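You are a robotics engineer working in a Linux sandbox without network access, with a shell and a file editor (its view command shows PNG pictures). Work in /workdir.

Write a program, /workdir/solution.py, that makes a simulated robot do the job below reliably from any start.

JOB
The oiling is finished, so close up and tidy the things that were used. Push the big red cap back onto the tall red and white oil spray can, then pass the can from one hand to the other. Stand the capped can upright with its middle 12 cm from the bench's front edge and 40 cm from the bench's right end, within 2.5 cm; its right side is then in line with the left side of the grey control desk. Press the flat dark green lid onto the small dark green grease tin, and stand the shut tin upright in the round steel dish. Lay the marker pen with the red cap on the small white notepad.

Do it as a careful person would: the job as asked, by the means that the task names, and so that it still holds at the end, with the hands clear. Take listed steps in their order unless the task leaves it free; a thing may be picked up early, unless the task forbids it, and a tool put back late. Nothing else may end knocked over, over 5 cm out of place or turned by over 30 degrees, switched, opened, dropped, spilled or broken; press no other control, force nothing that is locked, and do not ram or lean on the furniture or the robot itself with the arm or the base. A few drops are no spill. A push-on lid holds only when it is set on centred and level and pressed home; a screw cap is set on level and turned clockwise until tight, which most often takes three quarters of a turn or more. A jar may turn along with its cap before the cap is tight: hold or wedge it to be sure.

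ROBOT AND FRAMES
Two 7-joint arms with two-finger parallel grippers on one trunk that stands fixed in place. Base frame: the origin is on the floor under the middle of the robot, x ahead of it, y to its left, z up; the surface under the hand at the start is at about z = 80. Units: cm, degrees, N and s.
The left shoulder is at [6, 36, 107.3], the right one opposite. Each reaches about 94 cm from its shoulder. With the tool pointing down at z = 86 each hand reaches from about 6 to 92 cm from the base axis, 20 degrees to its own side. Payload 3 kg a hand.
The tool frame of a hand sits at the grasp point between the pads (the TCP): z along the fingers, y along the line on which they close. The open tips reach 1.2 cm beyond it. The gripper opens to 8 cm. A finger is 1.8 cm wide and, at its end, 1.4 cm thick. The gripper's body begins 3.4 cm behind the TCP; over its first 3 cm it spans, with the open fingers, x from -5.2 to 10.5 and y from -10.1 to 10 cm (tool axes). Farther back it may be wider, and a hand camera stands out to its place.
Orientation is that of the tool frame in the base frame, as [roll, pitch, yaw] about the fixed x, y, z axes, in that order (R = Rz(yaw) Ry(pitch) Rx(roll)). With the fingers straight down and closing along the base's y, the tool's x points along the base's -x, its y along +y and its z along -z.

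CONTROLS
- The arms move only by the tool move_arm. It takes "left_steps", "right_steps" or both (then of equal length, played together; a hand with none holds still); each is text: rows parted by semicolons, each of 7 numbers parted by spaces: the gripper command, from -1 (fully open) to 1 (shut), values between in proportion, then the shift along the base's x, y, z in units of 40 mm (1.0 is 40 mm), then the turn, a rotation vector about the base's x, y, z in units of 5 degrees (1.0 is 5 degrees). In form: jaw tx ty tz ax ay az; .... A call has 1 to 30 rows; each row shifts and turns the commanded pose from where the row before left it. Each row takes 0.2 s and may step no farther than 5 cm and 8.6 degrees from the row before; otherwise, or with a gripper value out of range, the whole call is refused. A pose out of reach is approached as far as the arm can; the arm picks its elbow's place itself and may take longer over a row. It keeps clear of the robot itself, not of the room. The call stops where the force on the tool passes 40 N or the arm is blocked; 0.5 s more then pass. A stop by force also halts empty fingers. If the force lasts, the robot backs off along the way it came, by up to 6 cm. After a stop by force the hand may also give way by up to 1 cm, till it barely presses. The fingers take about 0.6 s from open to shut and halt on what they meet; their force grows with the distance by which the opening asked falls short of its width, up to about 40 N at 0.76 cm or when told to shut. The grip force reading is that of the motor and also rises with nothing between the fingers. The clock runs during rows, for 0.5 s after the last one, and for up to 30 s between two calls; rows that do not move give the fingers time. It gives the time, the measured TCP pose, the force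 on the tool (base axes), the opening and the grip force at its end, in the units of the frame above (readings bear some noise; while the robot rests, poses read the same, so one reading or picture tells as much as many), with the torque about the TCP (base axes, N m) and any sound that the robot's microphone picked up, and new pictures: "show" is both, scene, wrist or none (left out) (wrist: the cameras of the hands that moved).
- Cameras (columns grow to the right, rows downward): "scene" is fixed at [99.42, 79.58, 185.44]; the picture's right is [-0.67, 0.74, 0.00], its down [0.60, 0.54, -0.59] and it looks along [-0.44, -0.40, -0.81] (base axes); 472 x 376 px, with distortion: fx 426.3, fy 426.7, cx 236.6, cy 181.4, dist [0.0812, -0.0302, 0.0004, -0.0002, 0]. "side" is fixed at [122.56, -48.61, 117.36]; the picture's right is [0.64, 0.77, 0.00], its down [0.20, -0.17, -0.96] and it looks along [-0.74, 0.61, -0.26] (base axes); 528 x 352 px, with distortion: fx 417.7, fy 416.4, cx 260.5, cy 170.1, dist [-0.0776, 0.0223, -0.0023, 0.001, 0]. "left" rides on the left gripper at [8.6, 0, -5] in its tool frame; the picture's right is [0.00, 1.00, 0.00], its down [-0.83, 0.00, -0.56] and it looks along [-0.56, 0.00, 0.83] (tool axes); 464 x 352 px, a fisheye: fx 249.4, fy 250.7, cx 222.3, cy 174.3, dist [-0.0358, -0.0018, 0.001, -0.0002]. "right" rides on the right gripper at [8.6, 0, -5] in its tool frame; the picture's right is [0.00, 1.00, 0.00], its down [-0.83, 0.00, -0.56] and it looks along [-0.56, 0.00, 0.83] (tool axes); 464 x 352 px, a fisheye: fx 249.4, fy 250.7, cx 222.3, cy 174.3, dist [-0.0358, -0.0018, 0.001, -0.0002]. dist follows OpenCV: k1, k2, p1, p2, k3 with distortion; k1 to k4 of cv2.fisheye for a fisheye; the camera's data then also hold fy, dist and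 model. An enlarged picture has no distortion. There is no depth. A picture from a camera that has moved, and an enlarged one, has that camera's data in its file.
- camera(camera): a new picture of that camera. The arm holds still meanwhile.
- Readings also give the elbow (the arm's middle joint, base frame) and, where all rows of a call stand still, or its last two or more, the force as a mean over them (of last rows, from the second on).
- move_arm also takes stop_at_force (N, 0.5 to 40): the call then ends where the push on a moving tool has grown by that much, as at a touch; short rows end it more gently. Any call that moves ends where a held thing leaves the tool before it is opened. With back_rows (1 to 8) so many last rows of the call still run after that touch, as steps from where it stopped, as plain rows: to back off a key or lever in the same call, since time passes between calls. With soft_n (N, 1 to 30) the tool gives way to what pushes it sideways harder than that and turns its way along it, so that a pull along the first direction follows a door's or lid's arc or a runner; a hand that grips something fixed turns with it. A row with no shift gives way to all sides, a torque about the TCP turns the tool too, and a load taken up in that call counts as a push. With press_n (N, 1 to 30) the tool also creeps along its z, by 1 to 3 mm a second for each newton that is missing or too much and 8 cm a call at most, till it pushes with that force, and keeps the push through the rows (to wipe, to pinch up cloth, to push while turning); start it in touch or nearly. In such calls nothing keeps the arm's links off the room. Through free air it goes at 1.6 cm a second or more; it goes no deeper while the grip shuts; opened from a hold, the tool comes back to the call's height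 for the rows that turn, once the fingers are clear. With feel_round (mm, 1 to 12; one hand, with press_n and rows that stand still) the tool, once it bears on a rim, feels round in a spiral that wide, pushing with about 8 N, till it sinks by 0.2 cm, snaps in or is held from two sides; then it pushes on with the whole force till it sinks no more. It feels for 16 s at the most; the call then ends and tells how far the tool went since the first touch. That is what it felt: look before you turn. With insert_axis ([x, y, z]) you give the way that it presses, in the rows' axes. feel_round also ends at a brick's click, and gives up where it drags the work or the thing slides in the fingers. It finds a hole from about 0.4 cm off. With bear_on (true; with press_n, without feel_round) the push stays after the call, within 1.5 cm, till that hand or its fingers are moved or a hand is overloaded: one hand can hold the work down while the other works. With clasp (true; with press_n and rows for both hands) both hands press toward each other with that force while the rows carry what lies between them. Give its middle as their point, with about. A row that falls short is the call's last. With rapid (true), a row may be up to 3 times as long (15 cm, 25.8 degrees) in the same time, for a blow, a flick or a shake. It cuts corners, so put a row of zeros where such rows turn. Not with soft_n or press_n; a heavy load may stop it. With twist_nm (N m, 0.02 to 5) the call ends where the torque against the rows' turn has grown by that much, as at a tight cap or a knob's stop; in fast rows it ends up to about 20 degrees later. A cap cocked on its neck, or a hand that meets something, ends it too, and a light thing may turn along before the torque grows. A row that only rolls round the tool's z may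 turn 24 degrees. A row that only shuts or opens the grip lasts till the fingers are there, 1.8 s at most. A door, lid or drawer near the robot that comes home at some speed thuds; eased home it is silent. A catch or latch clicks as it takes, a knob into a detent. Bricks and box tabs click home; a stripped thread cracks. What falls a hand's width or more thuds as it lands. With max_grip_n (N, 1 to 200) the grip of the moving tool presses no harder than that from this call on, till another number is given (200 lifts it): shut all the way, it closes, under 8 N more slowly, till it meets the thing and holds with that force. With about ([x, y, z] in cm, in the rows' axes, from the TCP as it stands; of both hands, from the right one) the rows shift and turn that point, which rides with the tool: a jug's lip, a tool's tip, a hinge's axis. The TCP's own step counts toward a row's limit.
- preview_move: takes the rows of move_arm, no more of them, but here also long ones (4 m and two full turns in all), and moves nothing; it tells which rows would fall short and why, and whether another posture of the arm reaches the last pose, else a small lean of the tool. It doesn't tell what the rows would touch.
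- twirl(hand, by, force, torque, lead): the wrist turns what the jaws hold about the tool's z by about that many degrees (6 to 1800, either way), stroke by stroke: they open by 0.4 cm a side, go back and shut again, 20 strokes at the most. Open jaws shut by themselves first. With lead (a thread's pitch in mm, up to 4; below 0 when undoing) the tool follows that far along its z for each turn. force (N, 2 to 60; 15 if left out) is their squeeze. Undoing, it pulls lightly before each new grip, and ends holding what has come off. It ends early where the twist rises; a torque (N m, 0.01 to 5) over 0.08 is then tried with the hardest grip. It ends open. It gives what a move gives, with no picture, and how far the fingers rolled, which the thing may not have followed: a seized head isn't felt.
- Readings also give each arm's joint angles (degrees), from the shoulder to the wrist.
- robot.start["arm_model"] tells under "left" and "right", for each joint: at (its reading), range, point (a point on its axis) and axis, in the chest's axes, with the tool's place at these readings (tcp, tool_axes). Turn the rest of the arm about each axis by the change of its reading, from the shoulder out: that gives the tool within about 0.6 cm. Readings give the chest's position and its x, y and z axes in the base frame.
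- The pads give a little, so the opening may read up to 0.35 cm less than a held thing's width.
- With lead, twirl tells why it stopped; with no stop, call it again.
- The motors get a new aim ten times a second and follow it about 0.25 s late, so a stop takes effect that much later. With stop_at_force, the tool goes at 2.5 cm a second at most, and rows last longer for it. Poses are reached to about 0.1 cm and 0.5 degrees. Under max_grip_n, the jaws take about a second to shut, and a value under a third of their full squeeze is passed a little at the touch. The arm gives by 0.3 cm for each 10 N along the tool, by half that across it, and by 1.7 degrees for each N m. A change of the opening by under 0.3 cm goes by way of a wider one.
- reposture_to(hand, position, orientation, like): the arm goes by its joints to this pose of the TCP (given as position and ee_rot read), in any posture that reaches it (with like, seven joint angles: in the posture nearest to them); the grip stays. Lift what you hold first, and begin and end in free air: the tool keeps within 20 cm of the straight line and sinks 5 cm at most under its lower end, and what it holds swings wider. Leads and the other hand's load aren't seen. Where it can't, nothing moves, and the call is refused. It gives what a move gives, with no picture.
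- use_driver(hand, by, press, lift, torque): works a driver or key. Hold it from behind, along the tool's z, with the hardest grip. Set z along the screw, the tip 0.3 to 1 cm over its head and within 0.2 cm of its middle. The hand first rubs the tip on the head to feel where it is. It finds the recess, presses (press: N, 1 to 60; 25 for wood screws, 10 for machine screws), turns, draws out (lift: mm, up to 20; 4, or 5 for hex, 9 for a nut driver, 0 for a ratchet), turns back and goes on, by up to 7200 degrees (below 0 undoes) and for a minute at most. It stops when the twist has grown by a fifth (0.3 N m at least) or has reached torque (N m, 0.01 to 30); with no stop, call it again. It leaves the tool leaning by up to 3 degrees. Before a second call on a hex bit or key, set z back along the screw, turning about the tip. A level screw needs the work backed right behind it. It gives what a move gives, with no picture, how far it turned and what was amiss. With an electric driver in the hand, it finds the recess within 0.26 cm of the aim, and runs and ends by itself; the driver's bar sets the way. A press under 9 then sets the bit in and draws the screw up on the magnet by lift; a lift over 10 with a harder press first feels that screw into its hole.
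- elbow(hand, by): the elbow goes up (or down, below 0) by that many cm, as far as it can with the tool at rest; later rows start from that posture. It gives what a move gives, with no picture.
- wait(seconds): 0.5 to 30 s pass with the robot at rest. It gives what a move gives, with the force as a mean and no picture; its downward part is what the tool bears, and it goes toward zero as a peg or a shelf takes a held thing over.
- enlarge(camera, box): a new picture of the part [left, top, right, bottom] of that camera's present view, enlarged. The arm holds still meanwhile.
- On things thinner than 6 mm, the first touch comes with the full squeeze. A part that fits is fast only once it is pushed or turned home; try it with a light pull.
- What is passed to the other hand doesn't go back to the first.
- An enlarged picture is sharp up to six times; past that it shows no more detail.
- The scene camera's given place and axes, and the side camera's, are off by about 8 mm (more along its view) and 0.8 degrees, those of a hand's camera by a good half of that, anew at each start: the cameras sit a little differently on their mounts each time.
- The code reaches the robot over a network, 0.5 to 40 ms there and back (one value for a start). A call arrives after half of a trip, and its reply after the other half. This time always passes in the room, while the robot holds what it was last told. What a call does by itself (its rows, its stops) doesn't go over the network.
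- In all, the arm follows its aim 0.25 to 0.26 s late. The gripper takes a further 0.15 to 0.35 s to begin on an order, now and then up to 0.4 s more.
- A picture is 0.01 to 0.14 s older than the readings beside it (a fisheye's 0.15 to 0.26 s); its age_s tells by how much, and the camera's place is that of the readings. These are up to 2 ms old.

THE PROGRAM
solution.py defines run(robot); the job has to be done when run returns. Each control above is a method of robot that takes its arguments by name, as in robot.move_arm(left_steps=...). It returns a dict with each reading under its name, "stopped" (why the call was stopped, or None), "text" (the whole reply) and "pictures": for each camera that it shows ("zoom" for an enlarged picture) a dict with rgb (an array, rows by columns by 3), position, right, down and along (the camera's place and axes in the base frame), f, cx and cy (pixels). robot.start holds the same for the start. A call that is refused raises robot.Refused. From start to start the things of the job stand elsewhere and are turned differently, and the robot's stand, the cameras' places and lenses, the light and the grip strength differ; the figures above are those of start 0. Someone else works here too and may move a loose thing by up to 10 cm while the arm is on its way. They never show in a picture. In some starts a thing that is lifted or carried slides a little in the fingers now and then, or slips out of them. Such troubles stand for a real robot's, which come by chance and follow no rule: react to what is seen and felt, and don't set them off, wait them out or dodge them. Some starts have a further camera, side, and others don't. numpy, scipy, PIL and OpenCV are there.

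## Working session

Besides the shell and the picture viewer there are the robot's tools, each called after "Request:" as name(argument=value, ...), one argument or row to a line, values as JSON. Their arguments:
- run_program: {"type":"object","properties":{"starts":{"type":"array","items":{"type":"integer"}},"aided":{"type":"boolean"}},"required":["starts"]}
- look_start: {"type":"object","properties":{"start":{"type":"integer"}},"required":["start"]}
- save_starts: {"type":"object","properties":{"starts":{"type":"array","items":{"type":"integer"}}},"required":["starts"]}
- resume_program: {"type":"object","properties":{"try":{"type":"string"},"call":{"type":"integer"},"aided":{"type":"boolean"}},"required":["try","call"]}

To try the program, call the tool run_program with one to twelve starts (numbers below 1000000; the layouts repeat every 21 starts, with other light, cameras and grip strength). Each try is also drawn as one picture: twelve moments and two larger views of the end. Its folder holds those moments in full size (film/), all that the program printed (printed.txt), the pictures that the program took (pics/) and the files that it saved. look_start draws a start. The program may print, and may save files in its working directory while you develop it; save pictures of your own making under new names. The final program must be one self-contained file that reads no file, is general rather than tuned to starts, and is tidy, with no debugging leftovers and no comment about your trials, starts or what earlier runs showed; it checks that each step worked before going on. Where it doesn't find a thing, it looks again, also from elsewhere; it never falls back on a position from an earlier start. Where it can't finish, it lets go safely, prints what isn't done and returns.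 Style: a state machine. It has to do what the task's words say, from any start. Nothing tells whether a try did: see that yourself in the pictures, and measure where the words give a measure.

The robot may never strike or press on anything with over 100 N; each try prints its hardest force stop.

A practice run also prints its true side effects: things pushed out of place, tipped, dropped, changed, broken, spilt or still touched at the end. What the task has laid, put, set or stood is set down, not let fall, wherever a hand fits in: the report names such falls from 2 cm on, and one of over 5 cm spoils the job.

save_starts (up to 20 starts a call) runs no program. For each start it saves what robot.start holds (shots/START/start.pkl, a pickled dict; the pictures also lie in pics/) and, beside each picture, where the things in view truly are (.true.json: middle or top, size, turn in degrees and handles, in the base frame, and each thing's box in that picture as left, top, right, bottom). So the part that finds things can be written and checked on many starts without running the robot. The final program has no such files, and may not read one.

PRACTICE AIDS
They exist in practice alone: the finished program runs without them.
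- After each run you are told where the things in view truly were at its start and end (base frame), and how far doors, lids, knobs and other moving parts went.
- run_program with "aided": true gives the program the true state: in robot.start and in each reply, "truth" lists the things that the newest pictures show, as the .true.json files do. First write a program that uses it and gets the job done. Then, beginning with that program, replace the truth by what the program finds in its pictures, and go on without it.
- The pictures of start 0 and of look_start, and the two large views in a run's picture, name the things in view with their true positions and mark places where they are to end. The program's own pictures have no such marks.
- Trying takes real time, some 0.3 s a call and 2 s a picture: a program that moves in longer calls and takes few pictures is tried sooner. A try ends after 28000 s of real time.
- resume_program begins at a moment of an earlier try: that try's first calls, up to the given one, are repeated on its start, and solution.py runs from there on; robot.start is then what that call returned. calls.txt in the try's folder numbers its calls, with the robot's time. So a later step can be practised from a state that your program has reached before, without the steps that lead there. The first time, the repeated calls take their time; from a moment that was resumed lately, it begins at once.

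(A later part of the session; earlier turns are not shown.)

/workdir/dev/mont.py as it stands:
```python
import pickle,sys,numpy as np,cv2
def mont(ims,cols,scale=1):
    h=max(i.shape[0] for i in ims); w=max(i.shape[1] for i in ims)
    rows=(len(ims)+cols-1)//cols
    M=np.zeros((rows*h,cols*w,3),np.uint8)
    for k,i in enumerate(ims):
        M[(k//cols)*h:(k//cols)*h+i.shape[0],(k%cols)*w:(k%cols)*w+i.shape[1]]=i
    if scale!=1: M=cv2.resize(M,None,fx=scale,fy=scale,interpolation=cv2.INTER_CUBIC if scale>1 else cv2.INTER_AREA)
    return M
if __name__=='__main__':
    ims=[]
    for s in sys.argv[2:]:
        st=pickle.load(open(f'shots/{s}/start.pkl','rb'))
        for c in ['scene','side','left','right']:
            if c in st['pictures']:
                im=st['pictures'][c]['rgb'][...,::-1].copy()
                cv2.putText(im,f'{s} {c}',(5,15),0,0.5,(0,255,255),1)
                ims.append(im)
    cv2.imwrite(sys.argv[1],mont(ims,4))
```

View /workdir/dev/a.png

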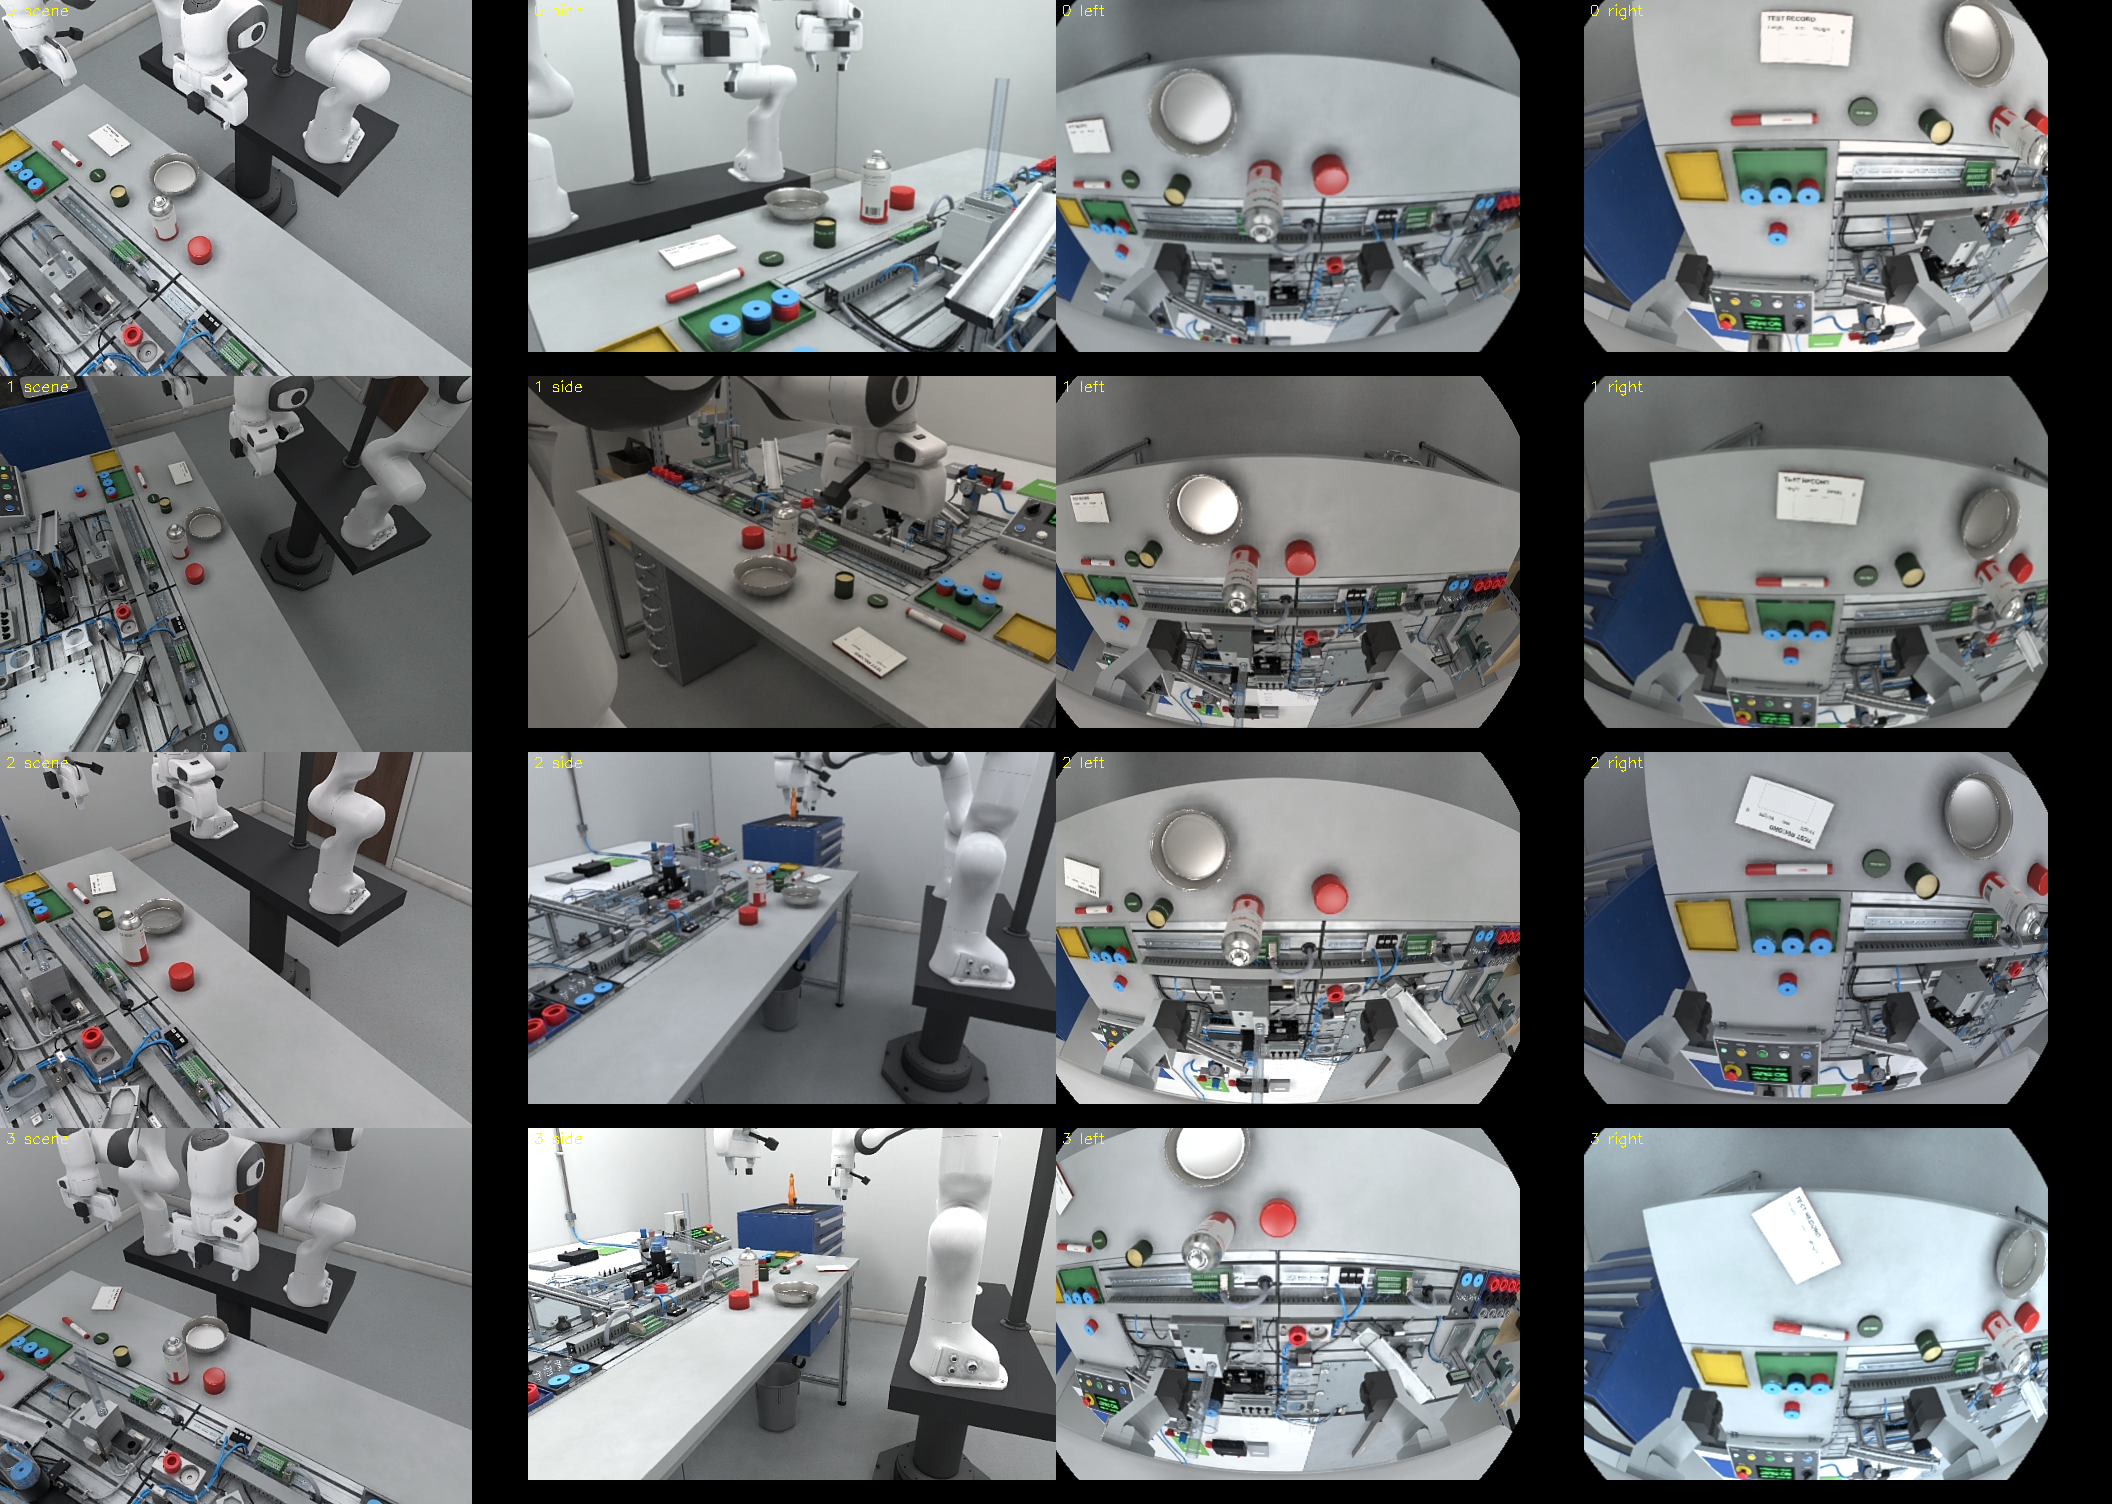

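View /workdir/dev/b.png

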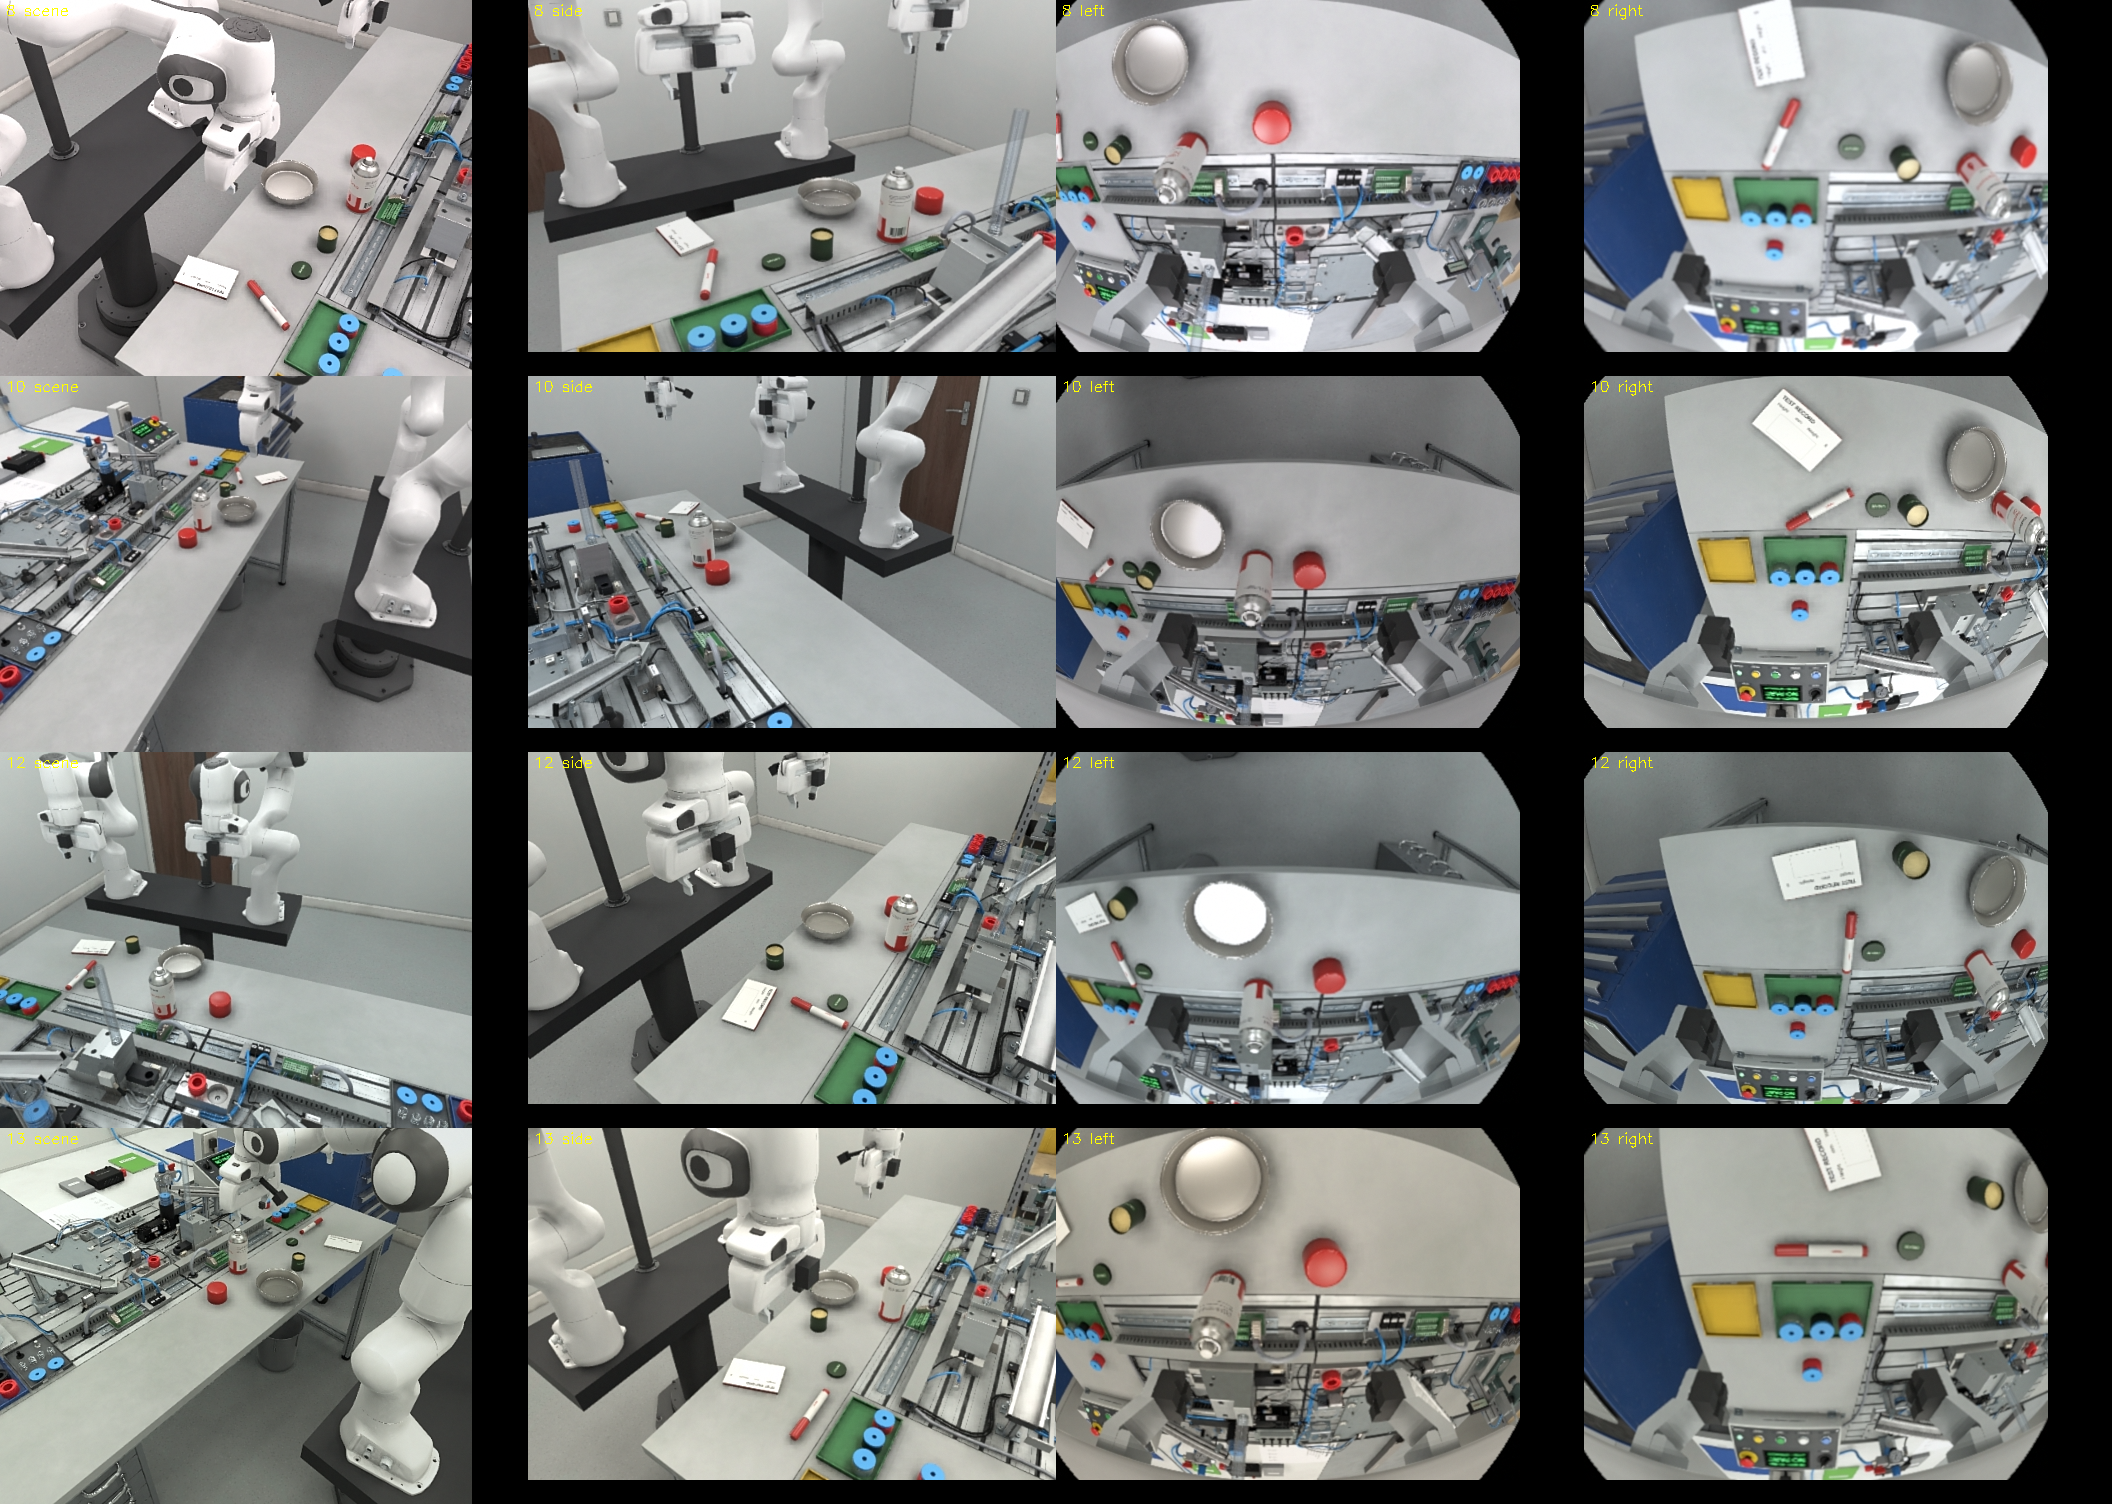

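```bash
cd /workdir; cat > dev/base.py <<'E'
import math, pickle, time
import numpy as np
from scipy.spatial.transform import Rotation as Rot

def rot_of(rpy): return Rot.from_euler('xyz', rpy, degrees=True).as_matrix()
def Rz(a): return Rot.from_euler('z', a, degrees=True).as_matrix()
def Ry(a): return Rot.from_euler('y', a, degrees=True).as_matrix()
def Rx(a): return Rot.from_euler('x', a, degrees=True).as_matrix()
DOWN = np.diag([-1.0, 1.0, -1.0])

class Bot:
    def __init__(s, robot):
        s.r = robot; s.last = robot.start; s.jaw = {'left': -1, 'right': -1}; s.log = []
        s.truth = {}
        s.note(robot.start)
    def note(s, rep):
        if 'left_position' in rep: s.last = rep
        for t in rep.get('truth', []) or []:
            s.truth[t['name']] = t
        return rep
    def pose(s, h): return np.array(s.last[h + '_position'], float), rot_of(s.last[h + '_ee_rot'])
    def rows(s, h, p, R, jaw=None, step=4.0, turn=7.0):
        p0, R0 = s.pose(h)
        if R is None: R = R0
        if jaw is None: jaw = s.jaw[h]
        d = np.array(p, float) - p0; rv = Rot.from_matrix(R @ R0.T).as_rotvec(degrees=True)
        n = max(1, math.ceil(np.linalg.norm(d) / step), math.ceil(np.linalg.norm(rv) / turn))
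        return [[jaw, *(d / n / 4), *(rv / n / 5)]] * n
    def play(s, h, rows, **kw):
        for i in range(0, len(rows), 30):
            txt = '; '.join(' '.join('%.5f' % v for v in r) for r in rows[i:i + 30])
            rep = s.note(s.r.move_arm(**{h + '_steps': txt}, **kw))
            s.jaw[h] = rows[i:i+30][-1][0]
            if rep['stopped']:
                print('STOP', rep['stopped']); break
        return rep
    def go(s, h, p, R=None, jaw=None, step=4.0, turn=7.0, **kw):
        rep = s.play(h, s.rows(h, p, R, jaw, step, turn), **kw)
        q, Q = s.pose(h)
        print('go', h, np.round(p, 2), 'err', np.round(q - p, 2), 'rot', None if R is None else np.round(Rot.from_matrix(Q @ R.T).as_rotvec(degrees=True), 2), 'F', rep[h + '_wrist_force'], 'w', rep[h + '_gripper_width'], 't', rep['t'], rep[h+'_joint angles'])
        return rep
    def grip(s, h, jaw, **kw):
        rep = s.play(h, [[jaw, 0, 0, 0, 0, 0, 0]], **kw)
        print('grip', h, jaw, rep[h + '_gripper_width'], rep[h + '_gripper_force'], rep[h + '_wrist_force'], rep['t'])
        return rep
    def shot(s, cam, box=None, tag=''):
        rep = s.r.camera(camera=cam) if box is None else s.r.enlarge(camera=cam, box=[int(b) for b in box])
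        s.note(rep)
        s.log.append(dict(tag=tag, cam=cam, box=box, rep=rep, last={k: v for k, v in s.last.items() if k != 'pictures'}))
        return rep
    def save(s, name='log.pkl'):
        pickle.dump(s.log, open(name, 'wb'))
E
cat dev/base.py > solution.py; cat >> solution.py <<'E'

def run(robot):
    b = Bot(robot)
    print(robot.start.keys()); print(b.truth.keys()); print([m for m in dir(robot) if not m.startswith('_')])
    t0=time.time()
    r = b.go('left', [55, 25, 120], Ry(20) @ DOWN)
    print(r['text']); print(r.keys())
    r = b.shot('left'); print(r['text'], r.keys())
    r = b.shot('left', [100, 50, 332, 226]); print(r['text'], r.keys(), {k:v for k,v in r['pictures']['zoom'].items() if k!='rgb'}, r['pictures']['zoom']['rgb'].shape)
    r = b.shot('left', [0, 0, 464, 352]); print(r['text'], r.keys(), {k:v for k,v in r['pictures']['zoom'].items() if k!='rgb'}, r['pictures']['zoom']['rgb'].shape)
    r = b.shot('left', [20, 20, 120, 120]); print(r['text'], r.keys(), {k:v for k,v in r['pictures']['zoom'].items() if k!='rgb'}, r['pictures']['zoom']['rgb'].shape)
    can = np.array(b.truth['penetrating oil can']['centre'])
    b.go('left', [can[0], can[1], 105], DOWN)
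    b.shot('left'); b.shot('left', [150, 100, 300, 250])
    cap = np.array(b.truth['lid']['centre'])
    b.go('left', [cap[0], cap[1], 105], DOWN)
    b.shot('left'); b.shot('left', [150, 50, 300, 200])
    tin = np.array(b.truth['grease tin']['centre'])
    b.go('right', [tin[0], tin[1]-6, 98], DOWN)
    b.shot('right'); b.shot('right', [100, 50, 350, 240])
    b.go('right', [50, -25, 120], Ry(20) @ DOWN)
    b.shot('right')
    r = robot.preview_move(right_steps='-1 10 0 0 0 0 0; -1 1 0 0 0 0 0'); print(r)
    b.grip('right', 1); b.shot('right'); b.shot('right', [170, 240, 280, 350])
    print(time.time()-t0)
    b.save()
E
```

```text
(no output)
```

Request:
run_program(
  starts=[0],
  aided=true,
)

```text
start 0: the program ran to its end; ended at 10 s after 20 calls; force stops 0; side effects: none; picture: runs/003_start0/film.png
truly, at the start (base frame, cm): penetrating oil can middle [66.2, 23.0, 88.1], turned -90.0 degrees; front of the bench top [58.2, 35.0, 80.0], turned -90.0 degrees; grease tin middle [68.1, 5.5, 82.5], turned 39.0 degrees; parts dish top [52.3, 11.7, 81.4], turned -176.0 degrees; marker pen middle [68.0, -21.0, 80.9], turned -90.0 degrees; pad of test records middle [55.6, -15.9, 80.4], turned 87.0 degrees; grease tin lid middle [67.0, -7.0, 80.5], turned -90.0 degrees; end cap middle [81.7, -15.6, 82.9], turned -90.0 degrees; end cap middle [81.5, -20.6, 82.9], turned -50.0 degrees; steel parts dish middle [52.3, 11.7, 82.1], turned -176.0 degrees; end cap middle [81.7, -25.6, 82.9], turned -10.0 degrees; finished cylinder middle [81.7, -15.6, 81.5], turned -90.0 degrees; tray of finished cylinders middle [79.2, -20.5, 80.6], turned -90.0 degrees; finished cylinder middle [81.5, -20.6, 81.5], turned -50.0 degrees; lid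 middle [65.0, 35.0, 82.3], turned -90.0 degrees; finished cylinder middle [81.7, -25.6, 81.5], turned -10.0 degrees
truly, at the end (base frame, cm): penetrating oil can middle [66.2, 23.0, 88.1], turned -90.0 degrees; front of the bench top [58.2, 35.0, 80.0], turned -90.0 degrees; grease tin middle [68.1, 5.5, 82.5], turned 39.0 degrees; parts dish top [52.3, 11.7, 81.4], turned -176.0 degrees; marker pen middle [68.0, -21.0, 80.9], turned -90.0 degrees; pad of test records middle [55.6, -15.9, 80.4], turned 87.0 degrees; lid middle [65.0, 35.0, 82.3], turned -90.0 degrees; upper coils middle [92.0, 21.4, 92.9], slid to 0.0 (shut 0.0, open 0.8); red disc part middle [91.0, 39.5, 83.9], turned -90.0 degrees; steel parts dish middle [52.3, 11.7, 82.1], turned -176.0 degrees; spring feeder slide middle [92.0, 22.6, 82.6], slid to 0.0 (shut 0.0, open 6.6)
truly, parts that move: upper coils slides from 0 (shut) to 8 (open) mm: 0 at the start, 0 to 0 on the way, 0 at the end; spring feeder slide slides from 0 (shut) to 66 (open) mm: 0 at the start, 0 to 0 on the way, 0 at the end
-0.9693]), 'f': 472.1, 'cx': 674.7, 'cy': 543.4, 'age_s': 0.219} (464, 464, 3)
go left [ 66.2  23.  105. ] err [-0.1   0.07 -0.46] rot [ 0.   0.2 -0.1] F [-0.5, 0.3, -0.7] w 7.99 t 3.4 [6.2, 12.9, 6.4, 105.6, -1.5, 61.8, 13.1]
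go left [ 65.  35. 105.] err [-0.04  0.23  0.28] rot [-0.2  0.  -0.1] F [-0.3, -0.5, -0.3] w 7.99 t 4.5 [-1.0, 8.1, 1.7, 111.0, 0.0, 60.9, 0.6]
go right [68.1 -0.5 98. ] err [0.14 0.12 0.1 ] rot [-0.1 -0.   0. ] F [0.8, -0.8, 0.1] w 8.01 t 6.3 [23.7, 35.2, 8.1, 81.3, -5.3, 63.9, 32.6]
go right [ 50 -25 120] err [-0.15 -0.33 -0.38] rot [ 0.28 -0.2   0.1 ] F [-0.4, 0.0, 1.0] w 8.01 t 8.8 [8.8, -6.9, 2.7, 105.5, 4.4, 100.7, 11.3]
{'stopped': None, 'text': 'right hand would fall short: row 1, 2 (row 1: the arm is stretched; short by 20.6 cm and 0.0 degrees; no clear posture reaches the last pose from here)', 'right hand would fall short': 'row 1, 2 (row 1: the arm is stretched; short by 20.6 cm and 0.0 degrees; no clear posture reaches the last pose from here)', 'truth': [{'name': 'penetrating oil can', 'centre': [66.2, 23.0, 88.1], 'size': [6.6, 6.6, 16.2], 'yaw': -90.0, 'tilt': 0, 'foot_top_z': [80.0, 96.1]}, {'name': 'front of the bench', 'top': [58.2, 35.0, 80.0], 'size': [112.0, 25.0], 'yaw': -90.0}, {'name': 'grease tin', 'centre': [68.1, 5.5, 82.5], 'size': [4.5, 4.5, 5.0], 'yaw': 39.0, 'tilt': 0, 'foot_top_z': [80.0, 85.0]}, {'name': 'parts dish', 'top': [52.3, 11.7, 81.4], 'size': [9.4, 9.4], 'yaw': -176.0}, {'name': 'marker pen', 'centre': [68.0, -21.0, 80.9], 'size': [13.5, 2.0, 1.8], 'yaw': -90.0, 'tilt': 0, 'foot_top_z': [80.0, 81.8]}, {'name': 'pad of test records', 'centre': [55.6, -15.9, 80.4], 'size': [12.7, 7.6, 0.8], 'yaw': 87.0, 'tilt': 0, 'foot_top_z': [80.0, 80.8]}, {'name': 'lid', 'centre': [65.0, 35.0, 82.3], 'size': [6.6, 6.6, 4.6], 'yaw': -90.0, 'tilt': 0, 'foot_top_z': [80.0, 84.5]}, {'name': 'upper coils', 'centre': [92.0, 21.4, 92.9], 'moves': 'slides', 'axis': [0.0, 0.0, -1.0], 'now': 0.0, 'shut_open': [0.0, 0.8]}, {'name': 'red disc part', 'centre':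 [91.0, 39.5, 83.9], 'size': [4.0, 4.0, 2.5], 'yaw': -90.0, 'tilt': 0, 'foot_top_z': [82.7, 85.2]}, {'name': 'steel parts dish', 'centre': [52.3, 11.7, 82.1], 'size': [15.0, 14.6, 4.2], 'yaw': -176.0, 'tilt': 0, 'foot_top_z': [80.0, 84.2]}, {'name': 'spring feeder slide', 'centre': [92.0, 22.6, 82.6], 'moves': 'slides', 'axis': [0.0, -1.0, 0.0], 'now': 0.0, 'shut_open': [0.0, 6.6]}], 'pictures': {}}
grip right 1 0.0 29.1 [-0.1, 0.7, -0.3] 10.2
17.332762718200684
```

```bash
cd /workdir; ls -R runs/003_start0; cat runs/003_start0/printed.txt | cut -c1-900 | head -90; cat runs/003_start0/calls.txt | cut -c1-200
```

```text
runs/003_start0:
calls.txt
film
film.png
log.pkl
pics
printed.txt
solution.py

runs/003_start0/film:
00_0s.png
01_0s.png
02_0s.png
03_6s.png
04_6s.png
05_6s.png
06_6s.png
07_6s.png
08_6s.png
09_10s.png
10_10s.png
11_10s.png

runs/003_start0/pics:
000_left.json
000_left.png
000_right.json
000_right.png
000_scene.json
000_scene.png
000_side.json
000_side.png
002_left.json
002_left.png
003_zoom.json
003_zoom.png
004_zoom.json
004_zoom.png
005_zoom.json
005_zoom.png
007_left.json
007_left.png
008_zoom.json
008_zoom.png
010_left.json
010_left.png
011_zoom.json
011_zoom.png
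014_right.json
014_right.png
015_zoom.json
015_zoom.png
017_right.json
017_right.png
020_right.json
020_right.png
021_zoom.json
021_zoom.png
dict_keys(['stopped', 'text', 't', 'left_position', 'left_ee_rot', 'left_wrist_force', 'left_wrist_torque', 'left_gripper_width', 'left_gripper_force', 'left_joint angles', 'left_elbow', 'right_position', 'right_ee_rot', 'right_wrist_force', 'right_wrist_torque', 'right_gripper_width', 'right_gripper_force', 'right_joint angles', 'right_elbow', 'chest position', 'chest axes', 'truth', 'pictures', 'arm_model'])
dict_keys(['penetrating oil can', 'front of the bench', 'grease tin', 'parts dish', 'marker pen', 'pad of test records', 'grease tin lid', 'end cap', 'steel parts dish', 'finished cylinder', 'tray of finished cylinders', 'lid'])
['Refused', 'start']
go left [ 55  25 120] err [-0.03 -0.09  0.12] rot [ 0.  -0.1 -0. ] F [-0.3, 1.0, -0.4] w 7.99 t 1.5 [4.9, 2.6, 6.3, 93.6, 3.6, 103.3, 11.5]
t: 1.5
left_position: [54.97, 24.91, 120.12]
left_ee_rot: [180.0, -19.9, 180.0]
left_wrist_force: [-0.3, 1.0, -0.4]
left_wrist_torque: [-0.01, 0.02, -0.01]
left_gripper_width: 7.99
left_gripper_force: 0.0
left_joint angles: [4.9, 2.6, 6.3, 93.6, 3.6, 103.3, 11.5]
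left_elbow: [15.49, 34.24, 138.47]
right_position: [63.14, -16.57, 111.82]
right_ee_rot: [-180.0, 0.0, -180.0]
right_wrist_force: [-0.2, 0.7, 0.3]
right_wrist_torque: [0.02, 0.01, 0.0]
right_gripper_width: 8.01
right_gripper_force: 0.1
right_joint angles: [13.9, 8.0, 5.2, 101.3, -0.8, 70.6, 19.3]
right_elbow: [18.27, -32.34, 137.52]
left joints allow a turn about the tool's z of: [220.0, -100.0]
chest position: [0.02, 0.01, 107.31]
chest axes: [[1.0, -0.0001, -0.0002], [0.0001, 1.0, 0.0], [0.0002, 0.0, 1.0]]
dict_keys(['stopped', 'text', 't', 'left_position', 'left_ee_rot', 'left_wrist_force', 'left_wrist_torque', 'left_gripper_width', 'left_gripper_force', 'left_joint angles', 'left_elbow', 'right_position', 'right_ee_rot', 'right_wrist_force', 'right_wrist_torque', 'right_gripper_width', 'right_gripper_force', 'right_joint angles', 'right_elbow', "left joints allow a turn about the tool's z of", 'chest position', 'chest axes', 'truth', 'pictures'])
taken dict_keys(['stopped', 'text', 'taken', 'truth', 'pictures'])
1.64 times; it has an f, cx and cy of its own dict_keys(['stopped', 'text', '1.64 times; it has an f, cx and cy of its own', 'truth', 'pictures']) {'position': array([ 48.45,  24.94, 127.82]), 'right': array([ 0.0015,  1.    , -0.0015]), 'down': array([ 0.9693, -0.001 ,  0.246 ]), 'along': array([ 0.246 , -0.0017, -0.9693]), 'f': 408.8, 'cx': 247.1, 'cy': 309.6, 'age_s': 0.196} (464, 464, 3)
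0.43 times; it has an f, cx and cy of its own dict_keys(['stopped', 'text', '0.43 times; it has an f, cx and cy of its own', 'truth', 'pictures']) {'position': array([ 48.45,  24.94, 127.82]), 'right': array([ 0.0015,  1.    , -0.0015]), 'down': array([ 0.9693, -0.001 ,  0.246 ]), 'along': array([ 0.246 , -0.0017, -0.9693]), 'f': 108.2, 'cx': 231.8, 'cy': 231.8, 'age_s': 0.226} (464, 464, 3)
1.89 times; it has an f, cx and cy of its own dict_keys(['stopped', 'text', '1.89 times; it has an f, cx and cy of its own', 'truth', 'pictures']) {'position': array([ 48.43,  24.93, 127.85]), 'right': array([ 0.0015,  1.    , -0.0016]), 'down': array([ 0.9693, -0.001 ,  0.2462]), 'along': array([ 0.2462, -0.0018, -0.9693]), 'f': 472.1, 'cx': 674.7, 'cy': 543.4, 'age_s': 0.219} (464, 464, 3)
go left [ 66.2  23.  105. ] err [-0.1   0.07 -0.46] rot [ 0.   0.2 -0.1] F [-0.5, 0.3, -0.7] w 7.99 t 3.4 [6.2, 12.9, 6.4, 105.6, -1.5, 61.8, 13.1]
go left [ 65.  35. 105.] err [-0.04  0.23  0.28] rot [-0.2  0.  -0.1] F [-0.3, -0.5, -0.3] w 7.99 t 4.5 [-1.0, 8.1, 1.7, 111.0, 0.0, 60.9, 0.6]
go right [68.1 -0.5 98. ] err [0.14 0.12 0.1 ] rot [-0.1 -0.   0. ] F [0.8, -0.8, 0.1] w 8.01 t 6.3 [23.7, 35.2, 8.1, 81.3, -5.3, 63.9, 32.6]
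go right [ 50 -25 120] err [-0.15 -0.33 -0.38] rot [ 0.28 -0.2   0.1 ] F [-0.4, 0.0, 1.0] w 8.01 t 8.8 [8.8, -6.9, 2.7, 105.5, 4.4, 100.7, 11.3]
{'stopped': None, 'text': 'right hand would fall short: row 1, 2 (row 1: the arm is stretched; short by 20.6 cm and 0.0 degrees; no clear posture reaches the last pose from here)', 'right hand would fall short': 'row 1, 2 (row 1: the arm is stretched; short by 20.6 cm and 0.0 degrees; no clear posture reaches the last pose from here)', 'truth': [{'name': 'penetrating oil can', 'centre': [66.2, 23.0, 88.1], 'size': [6.6, 6.6, 16.2], 'yaw': -90.0, 'tilt': 0, 'foot_top_z': [80.0, 96.1]}, {'name': 'front of the bench', 'top': [58.2, 35.0, 80.0], 'size': [112.0, 25.0], 'yaw': -90.0}, {'name': 'grease tin', 'centre': [68.1, 5.5, 82.5], 'size': [4.5, 4.5, 5.0], 'yaw': 39.0, 'tilt': 0, 'foot_top_z': [80.0, 85.0]}, {'name': 'parts dish', 'top': [52.3, 11.7, 81.4], 'size': [9.4, 9.4], 'yaw': -176.0}, {'name': 'marker pen', 'centre': [68.0, -21.0, 80.9], 'size': [13.5, 2.0, 1.8], 'yaw': -90.0, 'til
grip right 1 0.0 29.1 [-0.1, 0.7, -0.3] 10.2
17.332762718200684
1 1.5 s move_arm
2 1.5 s camera
3 1.6 s enlarge
4 1.6 s enlarge
5 1.6 s enlarge
6 3.4 s move_arm
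7 3.4 s camera
8 3.4 s enlarge
9 4.5 s move_arm
10 4.5 s camera
11 4.5 s enlarge
12 6.3 s move_arm
13 6.3 s camera
14 6.3 s enlarge
15 8.8 s move_arm
16 8.8 s camera
17 8.9 s preview_move
18 10.2 s move_arm
19 10.2 s camera
20 10.2 s enlarge
```

```bash
cd /workdir; cat > dev/m2.py <<'E'
import sys,cv2,glob,os
sys.path.insert(0,'dev')
from mont import mont
out=sys.argv[1]; cols=int(sys.argv[2]); scale=float(sys.argv[3])
ims=[]
for f in sys.argv[4:]:
    im=cv2.imread(f); cv2.putText(im,os.path.basename(f)[:-4],(5,15),0,0.5,(0,255,255),1); ims.append(im)
cv2.imwrite(out,mont(ims,cols,scale))
E
python3 dev/m2.py dev/a.png 4 1 $(ls runs/003_start0/pics/*.png | tail -n +5 | grep -v 004_)
```

```text
(no output)
```

View /workdir/dev/a.png

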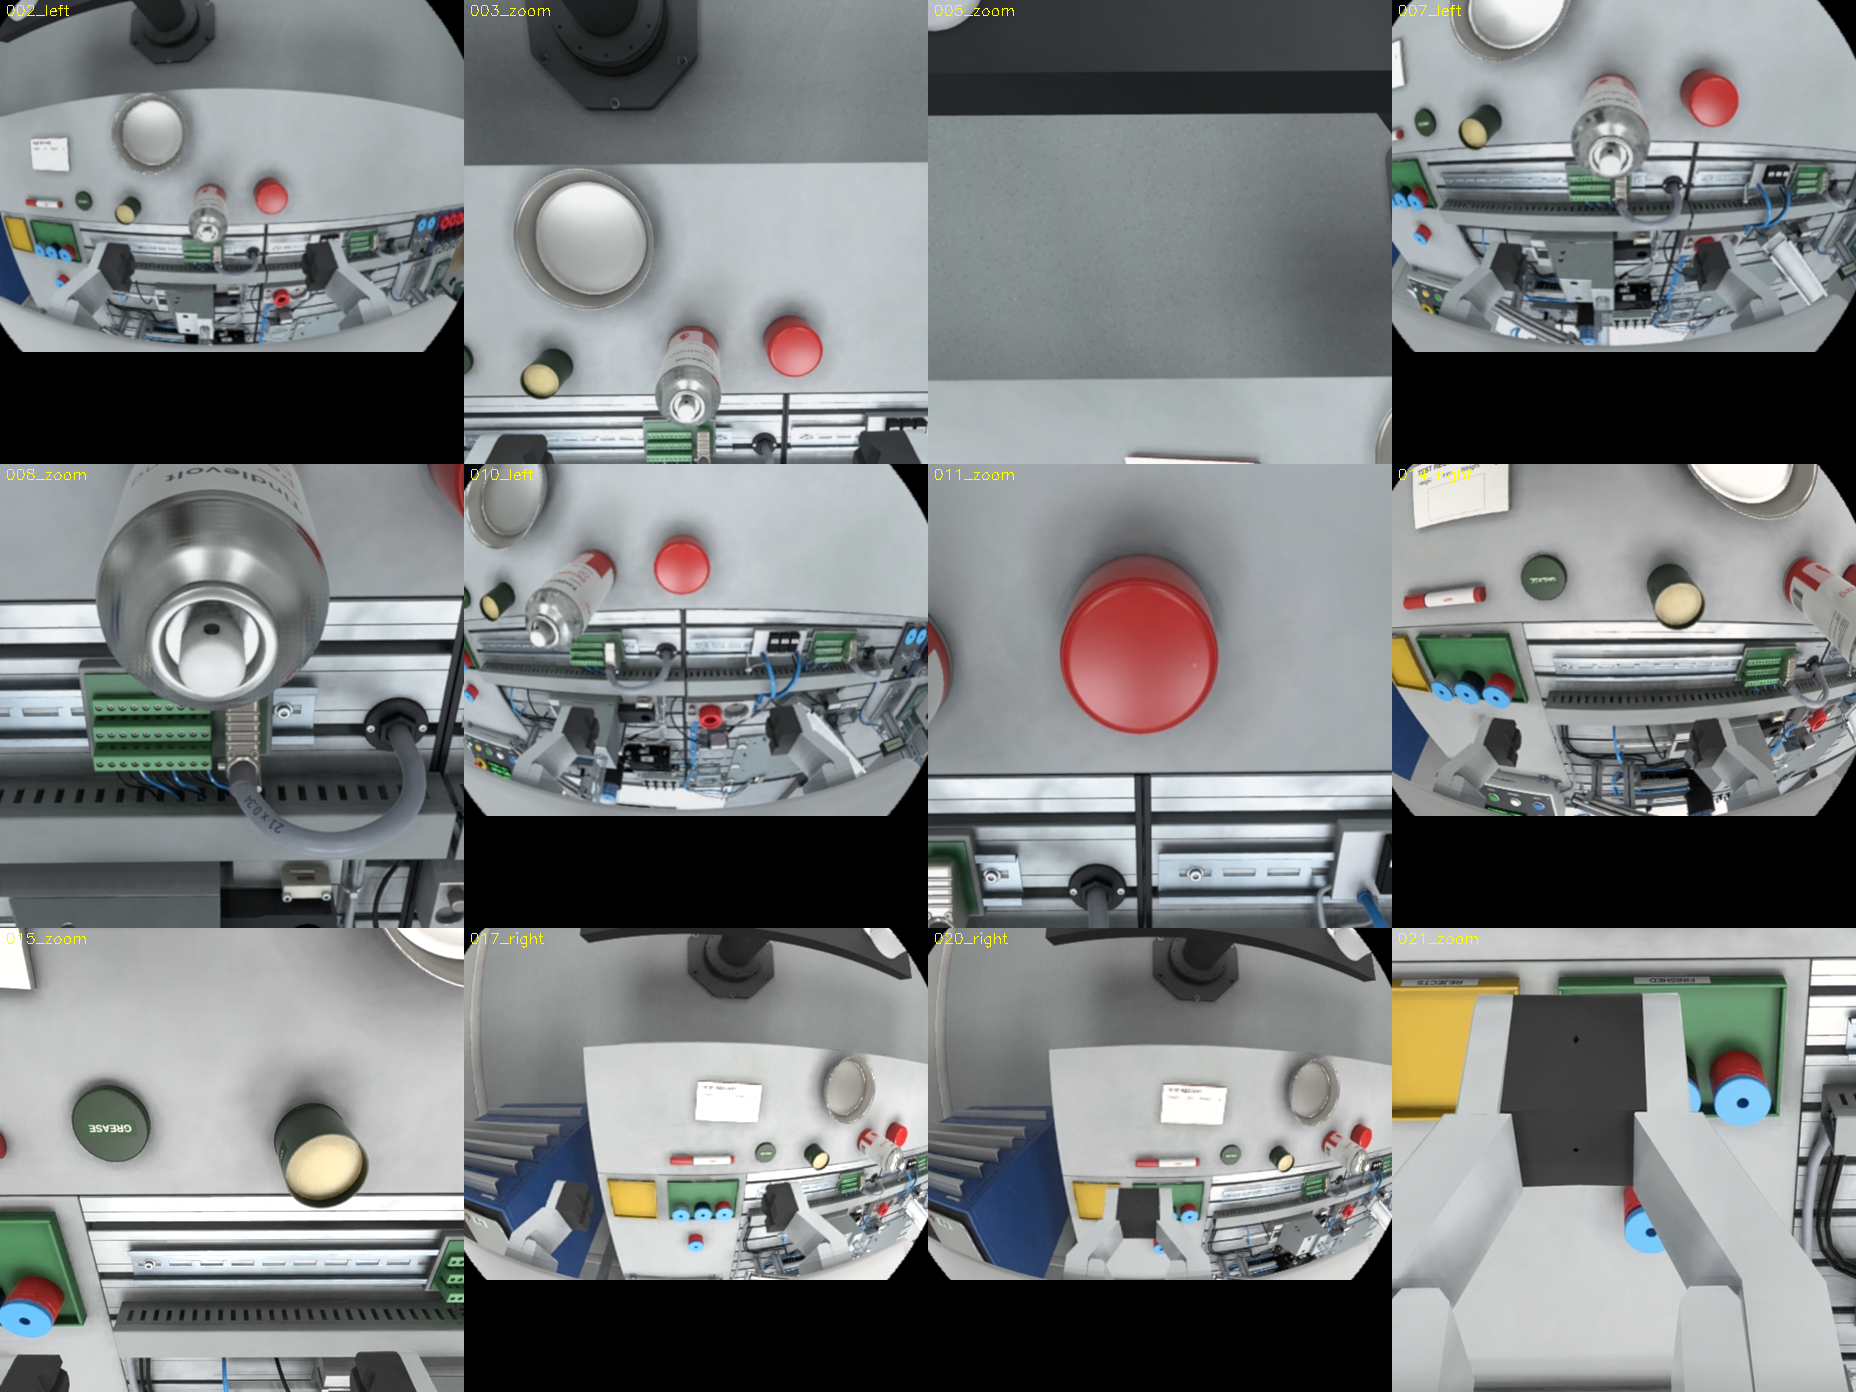

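```bash
cd /workdir; cat dev/base.py > solution.py; cat >> solution.py <<'E'

def run(robot):
    b = Bot(robot)
    h='left'
    can = np.array(b.truth['penetrating oil can']['centre'])
    cap = np.array(b.truth['lid']['centre'])
    b.go(h, [cap[0], cap[1], 100], DOWN)
    for i in range(3): b.go(h, [cap[0], cap[1], 100], DOWN)
    r=b.note(robot.wait(seconds=2)); print(r['left_position'], r['left_wrist_force'])
    r=b.play(h, [[-1,0,0,0,0,0,0]]*2); print(r['left_position'], r['left_wrist_force'])
    for i in range(3):
        r=b.play(h, [[-1,0.0125,0,0,0,0,0]]); print(r['left_position'])
    for i in range(3):
        r=b.play(h, [[-1,-0.0125,0,0,0,0,0]]); print(r['left_position'])
    b.go(h, [cap[0], cap[1], 88], DOWN)
    b.go(h, [cap[0], cap[1], 88], DOWN)
    b.shot(h)
    b.go(h, [cap[0], cap[1], 82.6], DOWN, step=1.5)
    b.go(h, [cap[0], cap[1], 82.6], DOWN, step=1.5)
    b.shot(h)
    print(b.grip(h, 1)['text'])
    b.shot(h)
    b.go(h, [cap[0], cap[1], 103], DOWN)
    r=b.note(robot.wait(seconds=2)); print(r['left_position'], r['left_wrist_force'])
    b.go(h, [can[0], can[1], 103], DOWN)
    b.go(h, [can[0], can[1], 103], DOWN)
    b.shot(h); b.shot('side'); print(b.truth['lid'])
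    b.go(h, [can[0], can[1], 98], DOWN, step=1)
    b.go(h, [can[0], can[1], 98], DOWN, step=1)
    b.shot(h); b.shot('side',[300,100,400,200]); print(b.truth['lid'])
    r=b.go(h, [can[0], can[1], 92], DOWN, step=0.3, stop_at_force=4); print(r['text'][:400])
    b.shot('side',[300,100,400,200]); print(b.truth['lid'], b.truth['penetrating oil can'])
    for f in (10,20,30):
        r=b.play(h, [[1,0,0,0,0,0,0]]*10, press_n=f); print(r['text'][:300], {k:v for k,v in r.items() if k not in robot.start})
        b.shot('side',[300,100,400,200]); print(b.truth['lid'], b.truth['penetrating oil can'])
    p,R=b.pose(h)
    b.go(h,p+[0,0,2],DOWN,step=0.5)
    r=b.note(robot.wait(seconds=2)); print(r['left_position'], r['left_wrist_force'])
    b.shot('side',[300,100,420,240]); print(b.truth['lid'], b.truth['penetrating oil can'])
    b.shot(h)
    b.go(h,p+[0,0,-1],DOWN,step=0.3,stop_at_force=3)
    b.grip(h,-1)
    b.go(h,p+[0,0,10],DOWN)
    b.shot(h);b.shot('side',[300,100,420,240]);print(b.truth['lid'], b.truth['penetrating oil can'])
    b.save()
E
```

```text
(no output)
```

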